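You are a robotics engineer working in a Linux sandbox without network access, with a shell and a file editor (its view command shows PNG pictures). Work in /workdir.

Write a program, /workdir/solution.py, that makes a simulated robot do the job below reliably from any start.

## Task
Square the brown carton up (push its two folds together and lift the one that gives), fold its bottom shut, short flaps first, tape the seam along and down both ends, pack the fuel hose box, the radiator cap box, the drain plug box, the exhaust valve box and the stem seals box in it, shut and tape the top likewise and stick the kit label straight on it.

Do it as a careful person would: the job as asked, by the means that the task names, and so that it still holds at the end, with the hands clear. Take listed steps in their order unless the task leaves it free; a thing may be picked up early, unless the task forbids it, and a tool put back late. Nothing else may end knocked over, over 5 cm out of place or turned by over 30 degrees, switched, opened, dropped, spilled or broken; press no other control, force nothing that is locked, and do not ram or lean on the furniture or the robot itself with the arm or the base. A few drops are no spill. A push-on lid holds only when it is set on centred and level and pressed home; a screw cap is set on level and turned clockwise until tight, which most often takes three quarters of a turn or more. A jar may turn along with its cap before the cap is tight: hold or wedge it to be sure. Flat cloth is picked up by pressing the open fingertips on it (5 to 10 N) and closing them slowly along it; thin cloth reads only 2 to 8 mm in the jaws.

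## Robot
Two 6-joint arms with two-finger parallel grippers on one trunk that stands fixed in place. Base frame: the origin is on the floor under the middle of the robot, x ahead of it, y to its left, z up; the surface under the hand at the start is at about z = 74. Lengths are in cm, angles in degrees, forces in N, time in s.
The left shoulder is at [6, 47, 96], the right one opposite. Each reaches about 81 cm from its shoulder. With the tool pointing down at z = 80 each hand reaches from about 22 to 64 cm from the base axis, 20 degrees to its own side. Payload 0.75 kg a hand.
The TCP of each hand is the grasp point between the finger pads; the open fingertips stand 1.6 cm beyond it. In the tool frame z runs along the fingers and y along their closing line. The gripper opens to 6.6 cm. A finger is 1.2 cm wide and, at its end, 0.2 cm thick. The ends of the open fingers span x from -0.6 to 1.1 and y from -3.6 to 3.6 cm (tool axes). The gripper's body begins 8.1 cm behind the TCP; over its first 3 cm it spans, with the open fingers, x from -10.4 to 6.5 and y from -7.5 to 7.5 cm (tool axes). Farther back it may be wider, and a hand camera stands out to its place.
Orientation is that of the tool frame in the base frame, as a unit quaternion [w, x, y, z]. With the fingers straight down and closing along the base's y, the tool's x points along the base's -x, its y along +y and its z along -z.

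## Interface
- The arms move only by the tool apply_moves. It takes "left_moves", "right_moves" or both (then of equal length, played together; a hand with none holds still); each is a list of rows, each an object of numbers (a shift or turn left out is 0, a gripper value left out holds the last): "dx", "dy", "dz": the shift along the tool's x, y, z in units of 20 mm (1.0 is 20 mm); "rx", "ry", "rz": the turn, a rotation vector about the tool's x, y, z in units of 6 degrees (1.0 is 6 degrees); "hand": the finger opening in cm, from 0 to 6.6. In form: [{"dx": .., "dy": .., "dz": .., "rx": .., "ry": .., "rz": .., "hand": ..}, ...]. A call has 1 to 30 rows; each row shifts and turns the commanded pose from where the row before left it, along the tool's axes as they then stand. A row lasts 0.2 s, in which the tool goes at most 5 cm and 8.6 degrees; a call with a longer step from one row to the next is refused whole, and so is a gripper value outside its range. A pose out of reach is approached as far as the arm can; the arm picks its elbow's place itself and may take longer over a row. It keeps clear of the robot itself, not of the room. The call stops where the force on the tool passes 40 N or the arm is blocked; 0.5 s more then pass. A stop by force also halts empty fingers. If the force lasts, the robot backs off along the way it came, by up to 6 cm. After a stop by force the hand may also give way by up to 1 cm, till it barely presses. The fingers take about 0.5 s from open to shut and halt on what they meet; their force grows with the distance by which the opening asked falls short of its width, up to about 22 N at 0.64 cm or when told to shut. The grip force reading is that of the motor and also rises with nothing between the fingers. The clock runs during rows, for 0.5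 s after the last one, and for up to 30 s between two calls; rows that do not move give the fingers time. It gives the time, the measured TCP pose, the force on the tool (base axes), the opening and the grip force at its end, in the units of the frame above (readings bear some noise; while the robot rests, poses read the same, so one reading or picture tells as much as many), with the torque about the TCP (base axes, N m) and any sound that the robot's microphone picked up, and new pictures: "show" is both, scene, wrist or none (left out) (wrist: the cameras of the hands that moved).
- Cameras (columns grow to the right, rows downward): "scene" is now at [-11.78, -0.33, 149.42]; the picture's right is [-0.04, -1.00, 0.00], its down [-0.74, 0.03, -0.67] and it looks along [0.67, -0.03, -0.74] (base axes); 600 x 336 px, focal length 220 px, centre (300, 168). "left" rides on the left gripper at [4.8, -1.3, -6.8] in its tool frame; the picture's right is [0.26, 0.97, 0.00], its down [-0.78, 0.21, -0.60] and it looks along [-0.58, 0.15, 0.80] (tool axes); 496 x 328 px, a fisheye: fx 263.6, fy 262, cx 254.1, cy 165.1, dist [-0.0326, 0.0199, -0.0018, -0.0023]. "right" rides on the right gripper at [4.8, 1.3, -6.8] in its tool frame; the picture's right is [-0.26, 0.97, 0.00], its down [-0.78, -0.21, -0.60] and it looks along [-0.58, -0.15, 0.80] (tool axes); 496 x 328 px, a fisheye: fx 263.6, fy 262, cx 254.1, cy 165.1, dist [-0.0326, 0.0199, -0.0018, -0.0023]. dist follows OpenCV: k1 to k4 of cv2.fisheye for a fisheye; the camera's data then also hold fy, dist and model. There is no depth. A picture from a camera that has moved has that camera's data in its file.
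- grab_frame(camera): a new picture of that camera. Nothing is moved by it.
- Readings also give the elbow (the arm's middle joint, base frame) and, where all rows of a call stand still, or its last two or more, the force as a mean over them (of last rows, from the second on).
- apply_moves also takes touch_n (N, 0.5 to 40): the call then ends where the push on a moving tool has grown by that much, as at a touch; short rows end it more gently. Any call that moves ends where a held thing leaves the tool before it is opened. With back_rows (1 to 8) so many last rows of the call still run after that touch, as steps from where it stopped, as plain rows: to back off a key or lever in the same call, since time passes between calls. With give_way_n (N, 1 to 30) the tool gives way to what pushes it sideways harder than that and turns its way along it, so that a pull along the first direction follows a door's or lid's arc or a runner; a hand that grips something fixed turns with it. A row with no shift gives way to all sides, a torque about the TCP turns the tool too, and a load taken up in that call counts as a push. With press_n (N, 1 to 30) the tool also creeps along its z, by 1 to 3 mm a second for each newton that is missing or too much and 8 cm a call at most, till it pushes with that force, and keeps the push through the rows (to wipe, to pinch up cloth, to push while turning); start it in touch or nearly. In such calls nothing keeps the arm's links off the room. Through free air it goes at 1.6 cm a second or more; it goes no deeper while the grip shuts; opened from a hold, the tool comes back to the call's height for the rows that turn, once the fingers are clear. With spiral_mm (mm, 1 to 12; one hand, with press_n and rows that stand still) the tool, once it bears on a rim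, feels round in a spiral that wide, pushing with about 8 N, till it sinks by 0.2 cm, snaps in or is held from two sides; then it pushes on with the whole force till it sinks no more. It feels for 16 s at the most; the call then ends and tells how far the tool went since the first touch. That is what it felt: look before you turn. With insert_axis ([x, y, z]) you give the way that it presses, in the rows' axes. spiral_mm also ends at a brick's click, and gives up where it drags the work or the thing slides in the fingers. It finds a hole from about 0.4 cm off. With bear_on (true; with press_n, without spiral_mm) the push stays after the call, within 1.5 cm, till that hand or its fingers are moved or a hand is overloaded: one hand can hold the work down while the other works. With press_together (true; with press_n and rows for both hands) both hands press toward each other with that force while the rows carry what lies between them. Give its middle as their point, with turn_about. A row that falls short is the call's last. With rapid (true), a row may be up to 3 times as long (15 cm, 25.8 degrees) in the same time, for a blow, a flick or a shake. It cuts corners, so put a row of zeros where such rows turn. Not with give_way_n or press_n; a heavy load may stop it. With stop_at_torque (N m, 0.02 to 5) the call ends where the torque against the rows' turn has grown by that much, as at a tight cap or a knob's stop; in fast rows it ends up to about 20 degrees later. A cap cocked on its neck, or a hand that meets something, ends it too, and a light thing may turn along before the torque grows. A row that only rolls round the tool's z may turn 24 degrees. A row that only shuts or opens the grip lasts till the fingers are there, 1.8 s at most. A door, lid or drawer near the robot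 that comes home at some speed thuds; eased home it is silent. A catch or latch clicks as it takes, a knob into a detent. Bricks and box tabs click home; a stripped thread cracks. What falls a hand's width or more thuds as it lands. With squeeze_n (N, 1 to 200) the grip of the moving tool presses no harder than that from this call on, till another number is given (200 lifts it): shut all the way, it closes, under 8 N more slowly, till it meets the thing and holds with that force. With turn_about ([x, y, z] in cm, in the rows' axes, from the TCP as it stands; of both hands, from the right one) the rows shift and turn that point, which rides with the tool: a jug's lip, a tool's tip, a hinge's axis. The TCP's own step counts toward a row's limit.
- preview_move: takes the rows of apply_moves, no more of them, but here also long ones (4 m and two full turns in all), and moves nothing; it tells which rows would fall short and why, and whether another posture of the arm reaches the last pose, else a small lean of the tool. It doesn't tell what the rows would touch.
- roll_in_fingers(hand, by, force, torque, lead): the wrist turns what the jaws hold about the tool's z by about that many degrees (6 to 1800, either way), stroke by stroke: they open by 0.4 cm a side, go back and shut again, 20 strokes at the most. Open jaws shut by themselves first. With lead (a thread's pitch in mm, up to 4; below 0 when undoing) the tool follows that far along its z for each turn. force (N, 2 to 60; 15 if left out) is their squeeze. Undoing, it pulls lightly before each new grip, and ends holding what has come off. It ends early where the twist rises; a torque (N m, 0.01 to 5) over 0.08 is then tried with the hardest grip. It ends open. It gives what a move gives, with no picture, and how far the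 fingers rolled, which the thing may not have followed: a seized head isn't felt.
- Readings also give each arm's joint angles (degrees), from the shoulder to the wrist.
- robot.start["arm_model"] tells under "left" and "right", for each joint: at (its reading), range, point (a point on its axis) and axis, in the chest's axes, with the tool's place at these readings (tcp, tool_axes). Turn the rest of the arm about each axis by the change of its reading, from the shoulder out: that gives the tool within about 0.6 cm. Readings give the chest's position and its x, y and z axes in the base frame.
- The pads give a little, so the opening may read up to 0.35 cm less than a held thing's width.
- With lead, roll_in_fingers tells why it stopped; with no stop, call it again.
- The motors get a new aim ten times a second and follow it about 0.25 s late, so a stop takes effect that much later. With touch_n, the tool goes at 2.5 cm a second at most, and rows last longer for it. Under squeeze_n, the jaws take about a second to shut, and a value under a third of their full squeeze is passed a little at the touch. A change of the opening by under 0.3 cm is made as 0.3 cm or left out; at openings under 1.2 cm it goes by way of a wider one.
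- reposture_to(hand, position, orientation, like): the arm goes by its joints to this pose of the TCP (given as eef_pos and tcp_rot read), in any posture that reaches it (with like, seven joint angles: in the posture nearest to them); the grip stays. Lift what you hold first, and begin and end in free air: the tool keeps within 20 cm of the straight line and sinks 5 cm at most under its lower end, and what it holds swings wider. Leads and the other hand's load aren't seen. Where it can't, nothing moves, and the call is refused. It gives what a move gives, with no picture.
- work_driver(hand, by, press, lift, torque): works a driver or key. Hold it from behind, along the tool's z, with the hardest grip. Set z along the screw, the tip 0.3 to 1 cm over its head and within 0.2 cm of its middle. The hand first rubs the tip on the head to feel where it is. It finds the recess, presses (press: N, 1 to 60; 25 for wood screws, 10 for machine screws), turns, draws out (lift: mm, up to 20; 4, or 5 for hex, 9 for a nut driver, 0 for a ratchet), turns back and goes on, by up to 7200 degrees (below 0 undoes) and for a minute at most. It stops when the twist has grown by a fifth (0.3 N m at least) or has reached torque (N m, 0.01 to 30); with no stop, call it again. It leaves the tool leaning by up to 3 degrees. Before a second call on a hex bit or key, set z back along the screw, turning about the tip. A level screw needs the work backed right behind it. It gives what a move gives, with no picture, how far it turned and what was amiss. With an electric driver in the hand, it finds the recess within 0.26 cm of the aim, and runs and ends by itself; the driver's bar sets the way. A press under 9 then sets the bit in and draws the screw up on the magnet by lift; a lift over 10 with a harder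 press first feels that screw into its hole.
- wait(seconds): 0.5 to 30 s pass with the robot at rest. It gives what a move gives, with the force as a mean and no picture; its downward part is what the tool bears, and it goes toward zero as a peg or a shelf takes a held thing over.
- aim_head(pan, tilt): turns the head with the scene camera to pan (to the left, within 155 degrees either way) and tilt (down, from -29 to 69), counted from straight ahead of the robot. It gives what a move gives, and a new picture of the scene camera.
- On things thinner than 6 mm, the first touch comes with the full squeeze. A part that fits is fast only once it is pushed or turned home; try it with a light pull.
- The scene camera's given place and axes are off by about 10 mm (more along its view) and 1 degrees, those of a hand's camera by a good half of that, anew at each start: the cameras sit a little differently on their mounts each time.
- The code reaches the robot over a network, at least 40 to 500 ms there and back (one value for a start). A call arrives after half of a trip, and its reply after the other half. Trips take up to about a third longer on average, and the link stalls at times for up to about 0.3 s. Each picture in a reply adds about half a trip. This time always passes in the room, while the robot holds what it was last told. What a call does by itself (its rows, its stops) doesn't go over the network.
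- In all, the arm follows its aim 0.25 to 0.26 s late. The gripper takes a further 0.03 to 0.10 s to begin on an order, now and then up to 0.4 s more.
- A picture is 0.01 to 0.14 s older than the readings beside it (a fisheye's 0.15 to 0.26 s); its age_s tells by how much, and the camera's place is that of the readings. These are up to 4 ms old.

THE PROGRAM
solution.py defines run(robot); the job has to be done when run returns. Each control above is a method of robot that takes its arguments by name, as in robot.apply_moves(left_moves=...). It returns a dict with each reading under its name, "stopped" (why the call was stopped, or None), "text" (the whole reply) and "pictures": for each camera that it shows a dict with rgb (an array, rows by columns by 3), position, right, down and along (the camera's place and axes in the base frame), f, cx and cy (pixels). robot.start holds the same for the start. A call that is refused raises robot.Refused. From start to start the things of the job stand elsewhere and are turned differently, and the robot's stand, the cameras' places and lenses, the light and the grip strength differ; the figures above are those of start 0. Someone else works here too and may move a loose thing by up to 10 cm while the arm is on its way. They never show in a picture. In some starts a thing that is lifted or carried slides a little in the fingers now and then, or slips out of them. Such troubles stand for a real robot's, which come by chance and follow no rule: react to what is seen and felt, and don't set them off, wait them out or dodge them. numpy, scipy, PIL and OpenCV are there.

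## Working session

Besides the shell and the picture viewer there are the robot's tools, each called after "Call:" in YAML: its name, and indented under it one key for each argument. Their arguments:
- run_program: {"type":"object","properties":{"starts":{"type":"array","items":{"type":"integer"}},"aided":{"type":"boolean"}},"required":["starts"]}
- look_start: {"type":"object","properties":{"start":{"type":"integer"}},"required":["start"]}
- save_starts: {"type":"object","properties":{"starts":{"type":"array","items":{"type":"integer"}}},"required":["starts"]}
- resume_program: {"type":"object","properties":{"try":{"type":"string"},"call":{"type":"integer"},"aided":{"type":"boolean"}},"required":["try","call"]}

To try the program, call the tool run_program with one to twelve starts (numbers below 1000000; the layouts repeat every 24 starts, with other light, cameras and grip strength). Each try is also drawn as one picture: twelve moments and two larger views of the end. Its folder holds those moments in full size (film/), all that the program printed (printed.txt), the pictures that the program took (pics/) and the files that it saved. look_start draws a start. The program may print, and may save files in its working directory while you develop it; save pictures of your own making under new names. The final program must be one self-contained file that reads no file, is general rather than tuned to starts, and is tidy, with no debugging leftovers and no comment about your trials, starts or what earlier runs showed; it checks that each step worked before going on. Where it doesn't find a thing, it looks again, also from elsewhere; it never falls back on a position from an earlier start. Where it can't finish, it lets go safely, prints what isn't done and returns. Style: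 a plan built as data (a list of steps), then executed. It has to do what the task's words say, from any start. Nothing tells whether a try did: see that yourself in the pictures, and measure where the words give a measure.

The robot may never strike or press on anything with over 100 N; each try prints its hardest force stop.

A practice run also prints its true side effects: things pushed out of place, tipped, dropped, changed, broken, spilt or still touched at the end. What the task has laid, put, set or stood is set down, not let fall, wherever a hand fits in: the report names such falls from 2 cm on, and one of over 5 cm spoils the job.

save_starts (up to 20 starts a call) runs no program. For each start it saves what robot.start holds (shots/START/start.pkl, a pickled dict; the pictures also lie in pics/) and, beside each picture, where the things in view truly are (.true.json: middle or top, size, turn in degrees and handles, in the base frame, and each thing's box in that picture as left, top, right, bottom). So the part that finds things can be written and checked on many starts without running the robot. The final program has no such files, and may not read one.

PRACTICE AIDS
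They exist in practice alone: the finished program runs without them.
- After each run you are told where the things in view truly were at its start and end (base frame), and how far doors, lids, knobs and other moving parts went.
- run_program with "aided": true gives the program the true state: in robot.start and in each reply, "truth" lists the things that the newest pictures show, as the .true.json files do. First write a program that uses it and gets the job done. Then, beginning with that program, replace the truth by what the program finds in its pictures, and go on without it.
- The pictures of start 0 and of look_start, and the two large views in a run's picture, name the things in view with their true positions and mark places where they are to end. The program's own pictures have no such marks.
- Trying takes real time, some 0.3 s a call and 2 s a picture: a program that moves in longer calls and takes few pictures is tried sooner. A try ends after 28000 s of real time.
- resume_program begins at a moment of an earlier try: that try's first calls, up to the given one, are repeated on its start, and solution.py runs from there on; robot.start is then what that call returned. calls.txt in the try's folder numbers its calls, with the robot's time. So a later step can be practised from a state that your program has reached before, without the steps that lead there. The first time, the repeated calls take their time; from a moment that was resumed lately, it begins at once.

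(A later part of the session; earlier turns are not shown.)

```bash
cd /workdir && cat src/eyes.py src/eyes_true.py; cat dry.py; cat b.sh
```

```text
# ---------------------------------------------------------------- seeing the things

CARDBOARD, RED_OR_TAPE = Stuff(partial(tint, 34, 9, 0.26)), Stuff(partial(tint, 16, 22, 0.5), True)
GUN_RED, PAPER = Stuff(partial(tint, 0, 9, 0.3), True), Stuff(partial(whiteness, 0.9), True)
BOX_STUFF = {'fuel hose box': Stuff(partial(tint, 125, 40, 0.18)), 'radiator cap box': Stuff(partial(tint, 213, 15, 0.3)),
             'drain plug box': Stuff(partial(tint, 47, 5, 0.4)), 'stem seals box': Stuff(partial(tint, 3, 8, 0.3)),
             'exhaust valve box': Stuff(partial(whiteness, 1.1))}
WHITE_BOX = 'exhaust valve box'
LEVEL, CLOSE = (1.5, 1.5, 0.15, 0.3, 0.3, 8), (24, 12, 6, 3, 2, 2)
HANDLE, HUB = block((2.05, 13.35, 2.55), Pose([3.3, 23.35, 0])), Pose([5.8, 10.5, 0])
GUN = np.vstack([HANDLE, drum(3.75, 0.2, HUB + 2.45 * Z)])
LOADED_GUN = np.vstack([HANDLE, drum(5.3, 4.9, HUB), block((11.6, 0.05, 4.8), Pose([3.8, 2.65, 0], rot(Z, 31)))])
LABEL = block((7.6, 11.4, 0.05))


def box_shape(name):
    """What stands out from the table: of the white box only its top."""
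    length, width, height = BOXES[name]
    return block((length, width, 0.1), Pose(height / 2 * Z)) if name == WHITE_BOX else block(BOXES[name])


def like_box(name, rgb):
    """How well colours suit a box with its labels: unlike the table and the other boxes, best its own colour."""
    foreign = np.max([stuff.like(rgb) for other, stuff in BOX_STUFF.items() if other not in (name, WHITE_BOX)], axis=0)
    return 0.4 * np.minimum(BOX_STUFF[name].like(rgb), 1) + 0.6 * ramp(np.abs(rgb - 1).max(-1), 0.1, 0.25) * (1 - foreign)


class Eyes:
    """The three cameras, and what they show of the things."""

    def __init__(self, rig):
        self.rig = rig
        self.mount = dict.fromkeys(CAMERAS, Pose())
        self.grey = dict.fromkeys(CAMERAS, 1)
        self.head = self.table = None

    def view(self, camera='scene'):
        picture = self.rig.robot.grab_frame(camera=camera)['pictures'][camera]
        pose = Pose(picture['position'], frame(picture['along'], x=picture['right'])) @ self.mount[camera]
        if camera == 'scene':
            self.head = pose.p
        return View(picture, self.rig.correction(camera) @ pose if camera in HANDS else pose, self.grey[camera])

    def calibrate(self, shots):
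        """Finds the joints' zeros and the cameras' mounts from shots (camera, joints, view) of the flat carton."""
        for camera in CAMERAS:
            views = [view for name, _, view in shots if name == camera]
            rgb = np.vstack([view.at(grid((30, 60), (-35, 50), TABLE, 2)) for view in views])
            plain = rgb[np.ptp(rgb, axis=1) < 0.24 * rgb.max(1)]
            self.grey[camera] = np.median(plain[plain[:, 1] > 0.6 * np.percentile(plain[:, 1], 85)], axis=0)
            for view in views:
                view.rgb /= self.grey[camera]
        flat = lying(Pose(), 2).blocks()
        ground, _ = locate(shots[0][2], flat, CARDBOARD, grid((20, 60), (-25, 20), TABLE, 1.5), range(-40, 41, 5))

        def parts(values):
            return (ground @ slid(values), dict(zip(HANDS, values[3:15].reshape(2, 6))),
                    dict(zip(CAMERAS, map(nudge, values[15:].reshape(3, 6)))))

        def cameras(values, read=[view.pose for _, _, view in shots]):
            _, zero, mount = parts(values)
            return [(pose if q is None else pose_for(name, q + zero[name]) @ pose_for(name, q).inv() @ pose) @ mount[name]
                    for (name, q, _), pose in zip(shots, read)]
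        spread = [2, 2, 3] + 2 * [0.8, 0.5, 0.5, 2.5, 2.5, 3] + [1, 1, 1.5, 1, 1, 1] + 2 * [0.5, 0.5, 1, 0.4, 0.4, 0.4]
        values, match = fit([view for _, _, view in shots], lambda values: placed(parts(values)[0], flat), spread, CARDBOARD,
                            (25, 16, 10, 6, 4, 3, 2, 1.5, 1, 1), cameras)
        ground, self.rig.zero, self.mount = parts(values)
        self.match, self.values = match, values
        spots = grid((10, 80), (-50, 90), TABLE, 1)
        rgb = shots[0][2].at(spots).reshape(70, 140, 3)
        grey = ndimage.binary_opening((np.ptp(rgb, axis=-1) < 0.08 * rgb.max(-1)) & (rgb.min(-1) > 0.7), iterations=2)
        self.table = ConvexHull(spots[grey.ravel(), :2]).equations
        return lying(ground, 2)

    def carton(self, guesses):
        """The carton as it is, from guesses at it, the likeliest first."""
        view = self.view()

        def merit(carton):
            surprises = [[5 * (rank > 0) + max(0, abs(angle - guess.flaps[flap]) - 12) for flap, angle in carton.flaps.items()]
                         for rank, guess in enumerate(guesses)]
            return Outline(view, carton.blocks()).support(CARDBOARD) - np.min(surprises, axis=0).clip(0, 18).sum()

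        def refined(carton):
            spread = [2, 2, 5, 0.1 if carton.square < 10 else 4 if carton.square > 80 else 10] + 4 * [8 if carton.stands else 1]
            return carton.varied(fit([view], lambda values: carton.varied(values).blocks(), spread, CARDBOARD)[0])
        options = []
        for reach, turn in (12, 30), (36, 90):
            for rank, guess in enumerate(guesses):
                guess = guess.varied(np.zeros(8))
                here = Pose(guess.pose.p)
                spots = here @ grid((-reach, reach), (-reach, reach), 0, 1.2)
                there, _ = locate(view, placed(here.inv(), guess.blocks()), CARDBOARD, spots, range(-turn, turn + 1, 10))
                options += [(carton, merit(carton) - 3 * (rank > 0)) for carton in map(refined, (guess, guess.carried(there @ here.inv())))]
            carton, score = best(options)
            if score > 0:
                break
        for wall in WALLS * carton.stands:
            other = max((carton.folded({wall: angle}) for angle in range(-48, 121, 8)), key=merit)
            if merit(other) > merit(carton) + 3:
                carton = refined(other)
        self.match = merit(carton)
        return carton if self.match > -40 else None

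    def slid_carton(self, carton):
        """The carton, which may have slid a little under the hands."""
        def varied(values):
            return carton.varied(np.pad(values, (0, 5)))
        return varied(fit([self.view()], lambda values: varied(values).blocks(), (2, 2, 5), CARDBOARD, (6, 4, 3, 2, 1.5, 1, 1))[0])

    def boxes(self, names, camera='scene'):
        """The poses of those of these boxes that the camera sees on the table."""
        view, found = self.view(camera), {}
        table = np.where(np.abs(view.rgb - 1).max(-1, keepdims=True) < 0.3, view.rgb, 1)
        view.rgb /= cv2.medianBlur((table * 128).astype(np.uint8), 41) / 128
        spots = grid((18, 76), (-30, 80), TABLE, 0.7)
        spots = spots[self.on_table(spots) > 0]
        for name in filter(names.__contains__, BOX_STUFF):
            size, stuff = BOXES[name], Stuff(partial(like_box, name), True)
            near = spots + size[2] / 2 * Z
            colour = cv2.GaussianBlur(np.minimum(BOX_STUFF[name].like(view.rgb), 1), (0, 0), 6)
            near = near[view.at(near, colour - np.maximum(0.04, 0.65 * cv2.dilate(colour, np.ones((21, 21))))) > 0]
            guess, cover = locate(view, block(size), stuff, near, range(0, 180, 10))
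            pose, match = find([view], block(size), stuff, guess, LEVEL)
            self.match = cover, match
            if match > 0.15:
                found[name] = pose
                spots = spots[(np.abs(pose.inv() @ spots) > np.divide(size, 2) + 1).any(1)]
        return found

    def box(self, name, guess, shaded=False):
        views = [self.view('left')]
        views[0].rgb /= 0.65 if shaded else 1
        pose, self.match = best(find(views, box_shape(name), BOX_STUFF[name], guess.turned(Z, turn), LEVEL, CLOSE) for turn in (0, 30, -30, 90))
        return pose if self.match > (0.1 if shaded else 0.3) else None

    def gun(self):
        view = self.view()
        spots = grid((15, 72), (-80, 10), TABLE + 2.9, 1)
        spots = spots[view.at(spots, cv2.blur(GUN_RED.like(view.rgb), (5, 5))) > 0.2]
        middle = Pose(-HANDLE[0, 0])
        guess, _ = locate(view, placed(middle, GUN), GUN_RED, spots, range(0, 360, 5))
        pose, self.match = find([view], GUN, GUN_RED, guess @ middle, LEVEL)
        return pose if self.match > 0.3 else None

    def near_gun(self, guess):
        pose, self.match = find([self.view('right')], GUN, GUN_RED, guess, LEVEL, CLOSE)
        return pose if self.match > 0.3 else None

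    def held_gun(self, hold):
        """The right hand's pose in the axes of the gun that it holds, from a guess at it."""
        hand = self.rig.pose('right')
        views = [self.view('right'), self.view()]
        jaws, self.match = best(find(views, placed(hold.inv(), GUN), GUN_RED, hand @ Pose(R=rot(Y, droop)), (1, 0.3, 1, 2, 8, 2), CLOSE)
                                for droop in (0, 15, -15))
        hub, self.match = find(views[1:], placed(HUB.inv(), LOADED_GUN), RED_OR_TAPE, jaws @ hold.inv() @ HUB, (0.8, 0.8, 4, 14, 4, 4), (4, 3, 3, 2, 2, 1.5, 1))
        return HUB @ hub.inv() @ hand

    def label(self):
        view = self.view()
        guess, _ = locate(view, LABEL, PAPER, grid((32, 76), (-62, -12), TABLE + 7.5, 0.7), range(-150, -29, 6))
        pose, self.match = find([view], LABEL, PAPER, guess, LEVEL)
        return pose if self.match > 0.4 else None

    def near_label(self, guess):
        pose, self.match = find([self.view('right')], LABEL, PAPER, guess, LEVEL, CLOSE)
        return pose if self.match > 0.2 else None

    def laid_label(self, guess):
        view, turn = self.view(), Pose(R=guess.R)
        there, _ = locate(view, placed(turn, LABEL), PAPER, guess.p + grid((-7, 7), (-7, 7), 0, 0.5), range(-30, 31, 5))
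        pose, self.match = find([view], LABEL, PAPER, there @ turn, LEVEL)
        return pose if self.match > 0.25 else None

    def taped(self, camera, top, start, end):
        """The share of a stretch of the seam that is under tape; beyond the deck's ends the stretch runs down the walls."""
        run = np.arange(start, end, 0.25)
        x = np.clip(run, -LENGTH / 2 - CARD, LENGTH / 2 + CARD)
        points = np.column_stack([x, 0 * x, -np.abs(run - x)])[:, None] + np.outer(np.arange(-6, 6.1, 0.5), Y)
        rgb = cv2.blur(self.view(camera).at(top @ points), (1, 3))
        richness = 1 - rgb[..., 2] / (rgb[..., 0] + 0.01)
        bare = np.median(richness[:, [0, 1, 2, -3, -2, -1]], axis=0).max()
        return (richness[:, [11, 13]] > bare + 0.07).all(1).mean()

    def on_table(self, points):
        """How far inside the table's edge the points lie."""
        return -(points[:, :2] @ self.table[:, :2].T + self.table[:, 2]).max(1)


RealEyes = Eyes
def cerr(c, t):
    if c.pose.gap(t.pose)[1] > 120:
        o = dict(zip(WALLS, WALLS[2:] + WALLS[:2])); c = Carton(c.pose @ Pose(R=rot(Z, 180)), c.square, {(o[w], e): a for (w, e), a in c.flaps.items()})
    d = np.r_[c.pose.p - t.pose.p, c.pose.gap(t.pose)[1], (c.square - t.square) * t.sq_seen, [c.flaps[w, t.end] - t.seen.get((w, t.end), c.flaps[w, t.end]) for w in WALLS]]
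    if min(c.upper('long')) > 70: d[[6, 8]] = 0
    return d
def perr(P, T, per=180): return None if P is None or T is None else np.r_[P.p - T.p, wrap(heading(P.R[:, 0]) - heading(T.R[:, 0]), per)]
def judge(e, kind, a, res):
    g = e.rig; m = np.round(e.match, 2) if hasattr(e, 'match') else ''
    def say(name, P, T, tol=0.7):
        d = perr(P, T)
        if P is None or d is not None and (abs(d) > [tol, tol, tol, 6 * tol]).any(): print('   EYE', kind, name[:9], d, m)
    if kind == 'carton':
        t = true_carton(g)
        if t and res:
            d = cerr(res, t); print('     T:', cstr(t), f'EYE {d} {m}' if (abs(d) > [.9, .9, .9, 3, 4, 22, 22, 22, 22]).any() else '')
    if kind == 'taped' and res < 1: print('   taped', a[2], round(res, 2))
    if kind == 'boxes':
        for n in a[0]: say(n, (res or {}).get(n), true_pose(g, n), 1.5)
    if kind == 'box': say(a[0], res, true_pose(g, a[0]))
    if kind in ('gun', 'near_gun'): say('', res, res and true_gun(g, res), 1)
    if kind in ('label', 'near_label', 'laid_label', 'held_label'): say('', res, true_pose(g, 'kit label'))
    if kind == 'laid_label': P = a[0].inv() @ true_pose(g, 'kit label'); print('label off', P.p, round(heading(P.R[:, 0])), m)
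    if kind == 'held_gun' and 'sight_roller' not in [l.name for l in traceback.extract_stack()]:
        G = g.pose('right') @ res.inv(); P = true_gun(g, G); top = deck(true_carton(g)).inv(); gap = res.gap(gun_grip(46))
        if abs(top.R @ (G.p - P.p)).max() > 1.2 or gap[0] > 1.5 or gap[1] > 14: print('  gun at', top @ P.p, 'eye', top.R @ (G.p - P.p), 'hold', res.p, round(heading(-res.R[1:, 2])), np.array(gap), m)
def _watch(kind):
    f = getattr(Eyes, kind)
    def g(e, *a):
        if not isinstance(e.rig.robot, Spy) or PICS.get('busy'): return f(e, *a)
        PICS.clear(); PICS['busy'] = 1; res = None; arg = copy.deepcopy(a) if kind != 'calibrate' else None
        if kind == 'calibrate':
            raw = [(n, q, dict(f=v.focal[0], fy=v.focal[1], cx=v.centre[0] + .5, cy=v.centre[1] + .5, dist=v.dist, rgb=v.rgb.astype(np.uint8)), v.pose) for n, q, v in a[0]]
        try: res = f(e, *a)
        finally:
            del PICS['busy']; who = [l.name for l in traceback.extract_stack()]; who = who[who.index('run') + 1]
            if kind == 'calibrate': arg = raw, e.grey, e.mount, e.rig.zero, e.table
            with open(f'rec{e.rig.robot.n // 150}.pkl', 'ab') as fh:
                pickle.dump(dict(kind=kind, who=who, n=e.rig.robot.n, args=arg, res=res, pics=dict(PICS), truth=truth(e.rig), reply={k: v for k, v in e.rig.reply.items() if k not in ('pictures', 'truth')}), fh)
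        if e.rig.robot.truth:
            try:
                if kind == 'calibrate': print('cal %.2f' % e.match, res.pose.p - true_carton(e.rig).pose.p)
                judge(e, kind, a, res)
            except Exception as x: print('judge', x)
        return res
    setattr(Eyes, kind, g)
PICS = {}
for _k in list(vars(Eyes)):
    if _k[0] != '_' and _k not in ('view', 'on_table'): _watch(_k)
#!/usr/bin/env python3
# dry.py RUN CALL: kinematic dry run of solution.py from a mark; the eyes return what is expected
from t import *
import t,io,contextlib
ns=t.ns; picklable()
def dry(run,call=None):
    E=list(states(run+'/state3.pkl')); e=[e for e in E if e[1]==call][-1] if call else E[0]
    job=pickle.loads(e[4]); job.bench.R=rot(Z,float(os.environ.get("H",140))); rig=job.rig; job.outcomes=[]; job.gun_home=job.gun
    class Fake:
        Refused=ValueError
        def __init__(s): s.P=dict(rig.sent); s.q={h:joints_for(h,s.P[h]) for h in HANDS}; s.w={h:2.0 for h in HANDS}; s.room=(99,); s.start=s.r(); s.t=0
        def r(s):
            d={'clock':0,'stopped':None,'text':'heard: '+'rip, '*12}
            for h in HANDS:
                q=joints_for(h,s.P[h],s.q[h]); s.q[h]=s.q[h] if q is None else q
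                P=(pose_for(h,s.q[h]+rig.zero[h])@pose_for(h,s.q[h]).inv()).inv()@rig.aim[h]; x,y,z,w=Rotation.from_matrix(P.R).as_quat()
                d.update({h+'_eef_pos':P.p,h+'_tcp_rot':[w,x,y,z],h+'_joint angles':np.insert(s.q[h],2,0),h+'_force':[0,0,0],h+'_torque':[0,0,0],h+'_gripper_width':s.w[h]})
            return d
        def apply_moves(s,**k):
            at=[f'{l.name}:{l.lineno}' for l in traceback.extract_stack() if l.filename=='solution.py' and l.name not in('call','move','_traced','_traced2','grip','approach','press','roll')][-1]
            s.t+=0.8+0.2*len(k.get('left_moves') or k['right_moves'])
            for h in HANDS:
                for r in k.get(h+'_moves',[]):
                    s.P[h]=s.P[h]@Pose(2*vec(r['dx'],r['dy'],r['dz']),turn_matrix(6*vec(r['rx'],r['ry'],r['rz']))); q=joints_for(h,s.P[h],s.q[h]); s.q[h]=s.q[h] if q is None else q
                    s.room=min(s.room,(round(joint_room(s.q[h])),h,at,s.q[h].round().tolist()))
            return s.r()
        def reposture_to(s,hand,position,orientation,like):
            w,x,y,z=orientation; s.P[hand]=Pose(position,Rotation.from_quat([x,y,z,w]).as_matrix()); s.q[hand]=np.delete(like,2); return s.r()
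        def __getattr__(s,n): return lambda **k: s.r()
    f=Fake(); rig.robot=Spy(f); rig.robot.job=job; job.taken_at=None; job.bare=set(TAPE_RUNS); job.bench.p[:2]=float(os.environ.get('BX',35.5)),float(os.environ.get('BY',job.bench.p[1])); ns['require']=lambda *a:0; ns['holds_gun']=ns['holds_card']=lambda *a:True; real=job.eyes
    class Blind:
        head=vec(-12,0,149); slid_carton=held_gun=near_gun=near_label=held_label=laid_label=lambda s,g,*a: g
        on_table=staticmethod(real.on_table)
        def carton(s,g,*a,**k): return g[0].varied(np.zeros(8))
        def box(s,n,g,*a): f.w['left']=BOXES[n][1]; s.n=n; return g
        def boxes(s,n):
            if traceback.extract_stack()[-6].name=='draw_near': job.boxes[s.n]=Pose([50,20,job.boxes[s.n].p[2]])
            return job.boxes
        def gun(s): return job.gun
        def label(s): return job.label
        def __getattr__(s,n): return lambda *a,**k: True
    spot=ns['free_spot']
    def fs(job,name,*a): job.boxes[name]=spot(job,name,*a); return job.boxes[name]
    ns['free_spot']=fs; job.eyes=Blind(); job.boxes={n:job.boxes.get(n) or Pose([40,50,76]) for n in (job.boxes if call else BOXES)}; step=e[2]; todo=[]
    while step<len(FLAT) and not FLAT[step][0].startswith(UNTIL): todo.append(FLAT[step][:1]+FLAT[step][2:]); step+=1
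    try:
      for name,action,*args in todo:
        f.room=(99,)
        with contextlib.redirect_stdout(io.StringIO()): action(job,*args)
        if f.room[0]<5: print(name,*f.room)
      print('dry ok',run[-10:],round(f.t))
    except Trouble as x:
        print('DRY FAIL',run[-10:],name,x,[f'{l.name}:{l.lineno} {l.line[:70]}' for l in traceback.extract_tb(x.__traceback__) if l.filename=='solution.py' and l.name not in('move','_command','_traced','_traced2','in_step','swing')])
    ns['free_spot']=spot
for run in sorted(glob.glob(f'/workdir/runs/{sys.argv[1]}'+('' if 'start' in sys.argv[1] else '*'))): dry(run,*map(int,sys.argv[2:]))
#!/bin/bash
cd /workdir; cat src/core.py src/carton.py src/vision.py src/eyes.py ${EYES:-src/eyes_true.py} src/steps.py src/dbg.py src/x.py > solution.py; python3 -c "import ast;ast.parse(open('/workdir/solution.py').read())"
```

```bash
cd /workdir && cat src/core.py src/carton.py
```

```text
import re
from collections import namedtuple
from functools import partial
from itertools import product

import numpy as np
import cv2
from scipy import ndimage
from scipy.spatial import ConvexHull
from scipy.spatial.transform import Rotation

X, Y, Z = np.eye(3)
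TABLE = 74.0
HANDS = ('left', 'right')
CAMERAS = ('scene', *HANDS)


class Trouble(Exception):
    """A step did not work."""


def require(fact, complaint):
    if not fact:
        raise Trouble(complaint)


# ---------------------------------------------------------------- geometry

def vec(*v):
    return np.array(v, float)


def unit(v):
    v = np.asarray(v, float)
    return v / np.linalg.norm(v, axis=-1, keepdims=True)


def sin(deg):
    return np.sin(np.radians(deg))


def cos(deg):
    return np.cos(np.radians(deg))


def heading(v):
    return np.degrees(np.arctan2(v[1], v[0]))


def wrap(deg, period=360):
    return (deg + period / 2) % period - period / 2


def rot(axis, deg):
    return Rotation.from_rotvec(unit(axis) * np.radians(deg)).as_matrix()


def turn_vector(R):
    return np.degrees(Rotation.from_matrix(R).as_rotvec())


def turn_matrix(v):
    return Rotation.from_rotvec(np.radians(v)).as_matrix()


def frame(z, x=None, y=None):
    """The rotation with this z axis whose x (or y) axis is nearest to the one given."""
    z = unit(z)
    if x is None:
        x = np.cross(y, z)
    x = unit(np.asarray(x, float) - z * np.dot(x, z))
    return np.column_stack([x, np.cross(z, x), z])


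class Pose:
    """A rigid transform: pose @ pose composes, pose @ points maps points."""

    def __init__(self, p=(0, 0, 0), R=np.eye(3)):
        self.p, self.R = np.array(p, float), np.array(R, float)

    def __matmul__(self, other):
        if isinstance(other, Pose):
            return Pose(self.p + self.R @ other.p, self.R @ other.R)
        return np.asarray(other, float) @ self.R.T + self.p

    def __add__(self, shift):
        return Pose(self.p + shift, self.R)

    def inv(self):
        return Pose(-self.R.T @ self.p, self.R.T)

    def back(self, distance):
        return self + -distance * self.R[:, 2]

    def turned(self, axis, deg, about=None):
        about = self.p if about is None else np.asarray(about, float)
        R = rot(axis, deg)
        return Pose(about + R @ (self.p - about), R @ self.R)

    def toward(self, other, share):
        turn = turn_vector(self.R.T @ other.R)
        return Pose(self.p + share * (other.p - self.p), self.R @ turn_matrix(share * turn))

    def gap(self, other):
        return np.linalg.norm(self.p - other.p), np.linalg.norm(turn_vector(self.R.T @ other.R))


DOWN = frame(-Z, x=-X)
TIP = 1.6


def tip_at(point, R):
    """The TCP pose that has the fingertips at this point."""
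    return Pose(point, R).back(TIP)


# ---------------------------------------------------------------- arms

SHOULDER = {'left': vec(6, 47, 96), 'right': vec(6, -47, 96)}
MIRROR = {'left': -1, 'right': 1}
UPPER_ARM, FOREARM, WRIST_TO_TCP, CRANK = 30.585, 30.0, 19.98, 11.227
JOINT_RANGE = np.array([[-175, 175], [-104, 70], [16, 178], [-175, 175], [-105, 126], [-175, 175]], float)


def joints_for(hand, pose, near=None):
    """The six joint angles for a TCP pose (wrist posture nearest to `near`), or None."""
    wrist = pose.back(WRIST_TO_TCP).p - SHOULDER[hand]
    d = np.linalg.norm(wrist)
    if not 8 < d < UPPER_ARM + FOREARM:
        return None
    swing = heading(wrist)
    lean = heading((wrist[2], np.hypot(*wrist[:2])))
    upper = lean - CRANK - np.degrees(np.arccos((UPPER_ARM**2 + d * d - FOREARM**2) / (2 * UPPER_ARM * d)))
    fore = lean + np.degrees(np.arccos((FOREARM**2 + d * d - UPPER_ARM**2) / (2 * FOREARM * d)))
    M = (rot(Z, swing) @ rot(Y, fore)).T @ pose.R
    roll, bend, spin = heading(M[:, 2]), np.degrees(np.arccos(np.clip(M[2, 2], -1, 1))), heading((-M[2, 0], M[2, 1]))
    m = MIRROR[hand]
    q = vec(m * swing, upper, fore - upper, m * roll, bend, m * spin)
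    if near is not None and abs(wrap(q[3] - near[3])) > 90:
        q[3:] = wrap(q[3] + 180), -bend, wrap(q[5] + 180)
    if near is not None:
        q[[3, 5]] = near[[3, 5]] + wrap(q[[3, 5]] - near[[3, 5]])
    return q


def pose_for(hand, q):
    """The TCP pose at these joint angles."""
    m = MIRROR[hand]
    swing = rot(Z, m * q[0])
    fore = swing @ rot(Y, q[1] + q[2])
    wrist = SHOULDER[hand] + UPPER_ARM * swing @ rot(Y, q[1] + CRANK) @ Z + FOREARM * fore @ Z
    return Pose(wrist, fore @ rot(Z, m * q[3]) @ rot(Y, q[4]) @ rot(Z, m * q[5])).back(-WRIST_TO_TCP)


def swing(hand, start, goal, steps=12):
    """The poses on the way from start to goal when all joints turn evenly."""
    a, b = (joints_for(hand, within_reach(hand, pose)) for pose in (start, goal))
    if a is None or b is None:
        raise Trouble(f'the {hand} hand cannot reach {np.round(goal.p)}')
    return [pose_for(hand, a + (b - a) * (i + 1) / steps) for i in range(steps)]


def within_reach(hand, pose):
    """The pose, leant about the fingertips as far as it takes to keep the elbow bent."""
    tips = pose.back(-TIP).p
    for lean in range(35):
        leant = pose.turned(np.cross(pose.R[:, 2], tips - SHOULDER[hand]), lean, tips)
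        if np.linalg.norm(leant.back(WRIST_TO_TCP).p - SHOULDER[hand]) < 59.5 and joints_for(hand, leant)[1] < 66:
            if lean: LEANS.append((hand, lean))
            return leant
    return pose


def joint_room(q):
    """How many degrees the joints stay off their nearest limit."""
    return -99.0 if q is None else float(min((q - JOINT_RANGE[:, 0]).min(), (JOINT_RANGE[:, 1] - q).min()))


def lifting_steps(hand, a, b):
    """How many steps the shoulder needs to lift a load from one pose to another; stretched out, it is slow."""
    start, end = joints_for(hand, a), joints_for(hand, b)
    if start is None or end is None:
        return 1
    return (start[1] - end[1]) / np.interp(sag_and_friction(hand, start, 1)[0][1], (1.5, 1.9, 2.25), (6, 1.8, 0.5))


def in_step(paths, shift, turn, loaded=()):
    """Cuts the hands' paths into equally many short steps; wide turns go the way that suits the wrist's joints."""
    steps = {hand: [] for hand in paths}
    for leg in range(1, max(map(len, paths.values()))):
        ends = {hand: (path[min(leg, len(path)) - 1], path[min(leg, len(path) - 1)]) for hand, path in paths.items()}
        needs = [max(np.divide(a.gap(b), (shift, turn))) for a, b in ends.values()] + [lifting_steps(hand, *ends[hand]) for hand in loaded]
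        count = max(1, int(np.ceil(max(needs) - 1e-6)))
        for hand, (a, b) in ends.items():
            line = [a.toward(b, (i + 1) / count) for i in range(count)]
            turns = swing(hand, a, b, count) if a.gap(b)[1] > 25 else line
            steps[hand] += [Pose(at.p, turned.R) for at, turned in zip(line, turns)]
    return steps


def sag_and_friction(hand, q, load):
    """Per joint, in degrees: how far gravity bends it off its command, and how far friction holds it back."""
    m = MIRROR[hand]
    fore = rot(Z, m * q[0]) @ rot(Y, q[1] + q[2])
    tool = pose_for(hand, q).R[:, 2]
    levers = vec(sin(q[1] + CRANK), sin(q[1] + q[2]), tool @ rot(Z, m * q[0]) @ X)
    shoulder = levers @ (vec(1.13, 0.68, 0.29) + load * vec(0.29, 0.29, 0.19))
    elbow = levers @ (vec(0, 0.44, 0) + load * vec(0, 0.29, 0.19))
    droop = np.cross(Z, tool)
    sag = vec(0, shoulder, elbow, 0.4 * m * droop @ fore[:, 2], 0.13 * droop @ fore @ rot(Z, m * q[3]) @ Y, 0)
    return sag, vec(0.15, 0.35 + 0.48 * abs(shoulder), 0.1 + 0.8 * abs(elbow), 0.15, 0.15, 0.15)


class Rig:
    """The robot, driven by absolute poses; the commands lead the soft joints by their sag and friction."""

    def __init__(self, robot):
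        self.robot, self.reply = robot, robot.start
        self.load = dict.fromkeys(HANDS, 0.0)
        self.zero = {hand: np.zeros(6) for hand in HANDS}
        self.heard = ''
        self.aim = {hand: self.pose(hand) for hand in HANDS}
        self.sent = dict(self.aim)
        self.lead = {hand: np.zeros(6) for hand in HANDS}

    def rebase(self):
        """Commands both hands anew to where they stand."""
        for hand in HANDS:
            try:
                self.anchor(hand, self.pose(hand), self.joints(hand))
            except self.robot.Refused:
                self.aim[hand], self.sent[hand] = self.pose(hand), self.correction(hand).inv() @ self.pose(hand)

    def correction(self, hand):
        """The motion from where the motors read the hand to where it is."""
        return pose_for(hand, self.joints(hand)) @ pose_for(hand, self.joints(hand) - self.zero[hand]).inv()

    def pose(self, hand):
        w, x, y, z = self.reply[hand + '_tcp_rot']
        return self.correction(hand) @ Pose(self.reply[hand + '_eef_pos'], Rotation.from_quat([x, y, z, w]).as_matrix())

    def joints(self, hand):
        return np.delete(self.reply[hand + '_joint angles'], 2) + self.zero[hand]

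    def force(self, hand):
        return np.array(self.reply[hand + '_force'])

    def opening(self, hand):
        return self.reply[hand + '_gripper_width']

    def lag(self, hand):
        """By how much something holds the hand back from its aim."""
        return self.pose(hand).p - self.aim[hand].p

    def anchor(self, hand, pose, near=None):
        """Goes to a pose in free air by an absolute command, from which later rows count."""
        q = joints_for(hand, pose, near) - self.zero[hand]
        sent = pose_for(hand, q - sag_and_friction(hand, q, self.load[hand])[0])
        x, y, z, w = Rotation.from_matrix(sent.R).as_quat()
        self.reply = self.robot.reposture_to(hand=hand, position=sent.p.tolist(), orientation=[w, x, y, z],
                                             like=np.insert(q, 2, 0).tolist())
        self.aim[hand], self.sent[hand], self.lead[hand] = pose, sent, np.zeros(6)

    def _command(self, hand, track):
        """The commands that make the hand follow a track of poses."""
        q, commands = joints_for(hand, self.aim[hand], self.joints(hand)), []
        for pose in track:
            before, q = q, joints_for(hand, pose, q)
            if q is not None and abs(q[5]) < 190:
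                q[5] = np.clip(q[5], -172.5, 172.5)
            if joint_room(q) < min(2, joint_room(before) - 0.1):
                raise Trouble(f'the {hand} hand cannot reach {np.round(pose.p)} {q}')
            sag, friction = sag_and_friction(hand, q, self.load[hand])
            self.lead[hand] = np.clip(self.lead[hand] + (q - before) / 0.25, -1, 1)
            commands.append(pose_for(hand, q - self.zero[hand] - sag + friction * self.lead[hand]))
        return commands

    def move(self, paths, speed=15.0, spin=35.0, grip=None, rest=0, **options):
        """Leads each hand of `paths` through its poses, in step."""
        paths = {hand: [self.aim[hand]] + [within_reach(hand, pose) for pose in np.atleast_1d(path)] for hand, path in paths.items()}
        tracks = in_step(paths, 0.2 * speed, 0.2 * spin)
        leads = {hand: self._command(hand, tracks[hand]) for hand in paths}
        commands = in_step({hand: [self.sent[hand]] + lead + lead[-1:] * rest for hand, lead in leads.items()}, 4.8, 8.3,
                           [hand for hand in paths if self.load[hand]])
        rows = {}
        for hand, poses in commands.items():
            poses = [self.sent[hand]] + poses
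            rows[hand] = [self._row(a.inv() @ b, (grip or {}).get(hand)) for a, b in zip(poses, poses[1:])]
            self.aim[hand], self.sent[hand] = paths[hand][-1], poses[-1]
        self.heard, openings = '', {hand: self.opening(hand) for hand in paths}
        for first in range(0, len(poses) - 1, 30):
            self.reply = self.robot.apply_moves(**{hand + '_moves': rows[hand][first:first + 30] for hand in rows}, **options)
            self.heard += ' '.join(line for line in self.reply['text'].splitlines() if line.startswith('heard'))
            stop = self.reply['stopped']
            if 'short by' in self.reply['text'] and not stop:
                self.rebase()
                return require(all(self.aim[hand].gap(path[-1])[0] < 2.5 for hand, path in paths.items()), 'a pose is out of reach')
            if stop:
                self.rebase()
                row = first + int(re.search(r'row (\d+)', stop)[1])
                done = np.argmin(sum(np.array([sum(pose.gap(commands[hand][row - 1])) for pose in leads[hand]]) for hand in paths))
                if 'left the tool' in stop:
                    require(grip or all(self.opening(hand) > max(0.1, openings[hand] / 2) for hand in paths), 'the held thing slipped out')
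                else:
                    sagged = all(np.hypot(*(self.aim[hand].p - tracks[hand][done].p)[:2]) < 4 for hand in paths)
                    require('blocked;' in stop and sagged and speed > 1.5, f'a move was stopped: {stop}')
                    speed, spin = 1.5, 6
                return self.move({hand: track[done:] for hand, track in tracks.items()}, speed=speed, spin=spin, grip=grip, rest=rest, **options)

    def escape(self, hand, pose):
        """Moves a hand toward a pose, as far as its joints allow."""
        q = joints_for(hand, self.aim[hand], self.joints(hand))
        goal = joints_for(hand, within_reach(hand, pose), q)
        if goal is not None:
            goal = np.clip(goal, *(JOINT_RANGE + (4, -4)).T)
            self.move({hand: [pose_for(hand, q + share * (goal - q)) for share in np.linspace(0.1, 1, 10)]}, speed=8)

    def unwind(self, hand, pose):
        """Brings a hand through free air to a pose, from whatever posture its wrist is in."""
        q = self.joints(hand)
        if q[4] > 10 and abs(q[[3, 5]]).max() < 160:
            return self.move({hand: swing(hand, self.aim[hand], pose)}, spin=25)
        try:
            self.anchor(hand, pose)
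        except self.robot.Refused:
            self.escape(hand, self.aim[hand] + vec(8, 20 * np.sign(SHOULDER[hand][1]), 4))
            self.anchor(hand, pose)

    def press(self, poses, depth, limit, strain):
        """Moves the hands to poses(depth), deeper and deeper till they are held back by `strain`; returns the depth."""
        while True:
            self.move(poses(depth), speed=4)
            held = np.mean([self.lag(hand) @ (pose.p - poses(depth + 1)[hand].p) for hand, pose in poses(depth).items()])
            if held > strain - 0.15 or depth >= limit:
                return depth
            depth = min(limit, depth + strain + 0.15 - max(held, 0))

    def lower(self, hand, pose, doubt):
        """Sets a held thing down at a pose, or where it meets something up to `doubt` higher."""
        try:
            self.press(lambda depth: {hand: pose + -depth * Z}, -doubt, 0, 0.7)
        except Trouble:
            if self.pose(hand).gap(pose)[0] > 3:
                raise

    @staticmethod
    def _row(step, opening):
        row = dict(zip(('dx', 'dy', 'dz', 'rx', 'ry', 'rz'), map(float, [*step.p / 2, *turn_vector(step.R) / 6])))
        return row if opening is None else {**row, 'hand': float(opening)}

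    def grip(self, openings, **options):
        self.move({hand: self.aim[hand] for hand in openings}, grip=openings, rest=1, **options)


# ---------------------------------------------------------------- the carton

LENGTH, WIDTH, CARD, FLAP = 24.0, 17.0, 0.35, 8.6
WALLS = ('front', 'right', 'back', 'left')
PAIRS = {'long': ('front', 'back'), 'short': ('left', 'right')}
DECK = 5.08
HINGE_HEIGHT = {'front': DECK, 'back': DECK, 'right': 4.7, 'left': 4.7}
ENDS = {'bottom': -1, 'top': 1}


class Carton:
    """Own axes: x toward the left wall, y from front to back, z from bottom to top; origin in the middle."""

    def __init__(self, pose, square=90.0, flaps=None):
        self.pose, self.square = pose, square
        self.flaps = {(wall, end): 0.0 for wall in WALLS for end in ENDS} | (flaps or {})

    def wall(self, name):
        """Own-axes middle, direction along, outward normal and length of a wall."""
        side = vec(-cos(self.square), sin(self.square), 0)
        middle, along, length = {'front': (-side * WIDTH / 2, X, LENGTH), 'back': (side * WIDTH / 2, -X, LENGTH),
                                 'left': (X * LENGTH / 2, side, WIDTH), 'right': (-X * LENGTH / 2, -side, WIDTH)}[name]
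        out = vec(along[1], -along[0], 0)
        return middle + out * CARD / 2, along, out, length

    def flap(self, name, end):
        """Own-axes middle of the hinge, direction along it, direction to the free edge and length of a flap."""
        middle, along, out, length = self.wall(name)
        angle = self.flaps[name, end]
        return middle + Z * ENDS[end] * HINGE_HEIGHT[name], along, Z * ENDS[end] * cos(angle) - out * sin(angle), length - 0.45

    def blocks(self):
        panels = []
        for name in WALLS:
            middle, along, out, length = self.wall(name)
            panels.append([middle, along * (length + 0.2) / 2, Z * HINGE_HEIGHT[name], out * CARD / 2])
            for end in ENDS:
                hinge, _, way, breadth = self.flap(name, end)
                face = out * way[2] - Z * (way @ out)
                panels.append([hinge + way * FLAP / 2, along * breadth / 2, way * FLAP / 2, face * CARD / 2])
        return placed(self.pose, np.array(panels))

    @property
    def end(self):
        """The end that is up."""
        return 'top' if self.pose.R[2, 2] > 0 else 'bottom'

    @property
    def stands(self):
        return bool(abs(self.pose.R[2, 2]) > 0.7)

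    def upper(self, kind):
        return [self.flaps[wall, self.end] for wall in PAIRS[kind]]

    def long_wall(self, hand):
        """The long wall on this hand's side."""
        return 'front' if (hand == 'left') == (self.end == 'top') else 'back'

    def folded(self, angles):
        return Carton(self.pose, self.square, self.flaps | {(wall, self.end): angle for wall, angle in angles.items()})

    def varied(self, values):
        """The carton slid, turned, skewed and with its upper flaps folded by these values, resting on the table."""
        carton = self.folded({wall: self.flaps[wall, self.end] + more for wall, more in zip(WALLS, values[4:])})
        carton.pose, carton.square = self.pose.turned(Z, values[2]) + (*values[:2], 0), self.square + values[3]
        heights = carton.blocks()[:, :, 2]
        carton.pose.p[2] += TABLE - min(heights[:, 0] - np.abs(heights[:, 1:]).sum(1))
        return carton

    def carried(self, motion):
        """The carton after a rigid motion; opposite walls are alike, so the left one is kept on the left."""
        pose = motion @ self.pose
        if pose.R[:, 0] @ vec(-1, 1, 0) > -0.1:
            return Carton(pose, self.square, self.flaps)
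        opposite = dict(zip(WALLS, WALLS[2:] + WALLS[:2]))
        return Carton(pose @ Pose(R=rot(Z, 180)), self.square, {(opposite[wall], end): angle for (wall, end), angle in self.flaps.items()})
```

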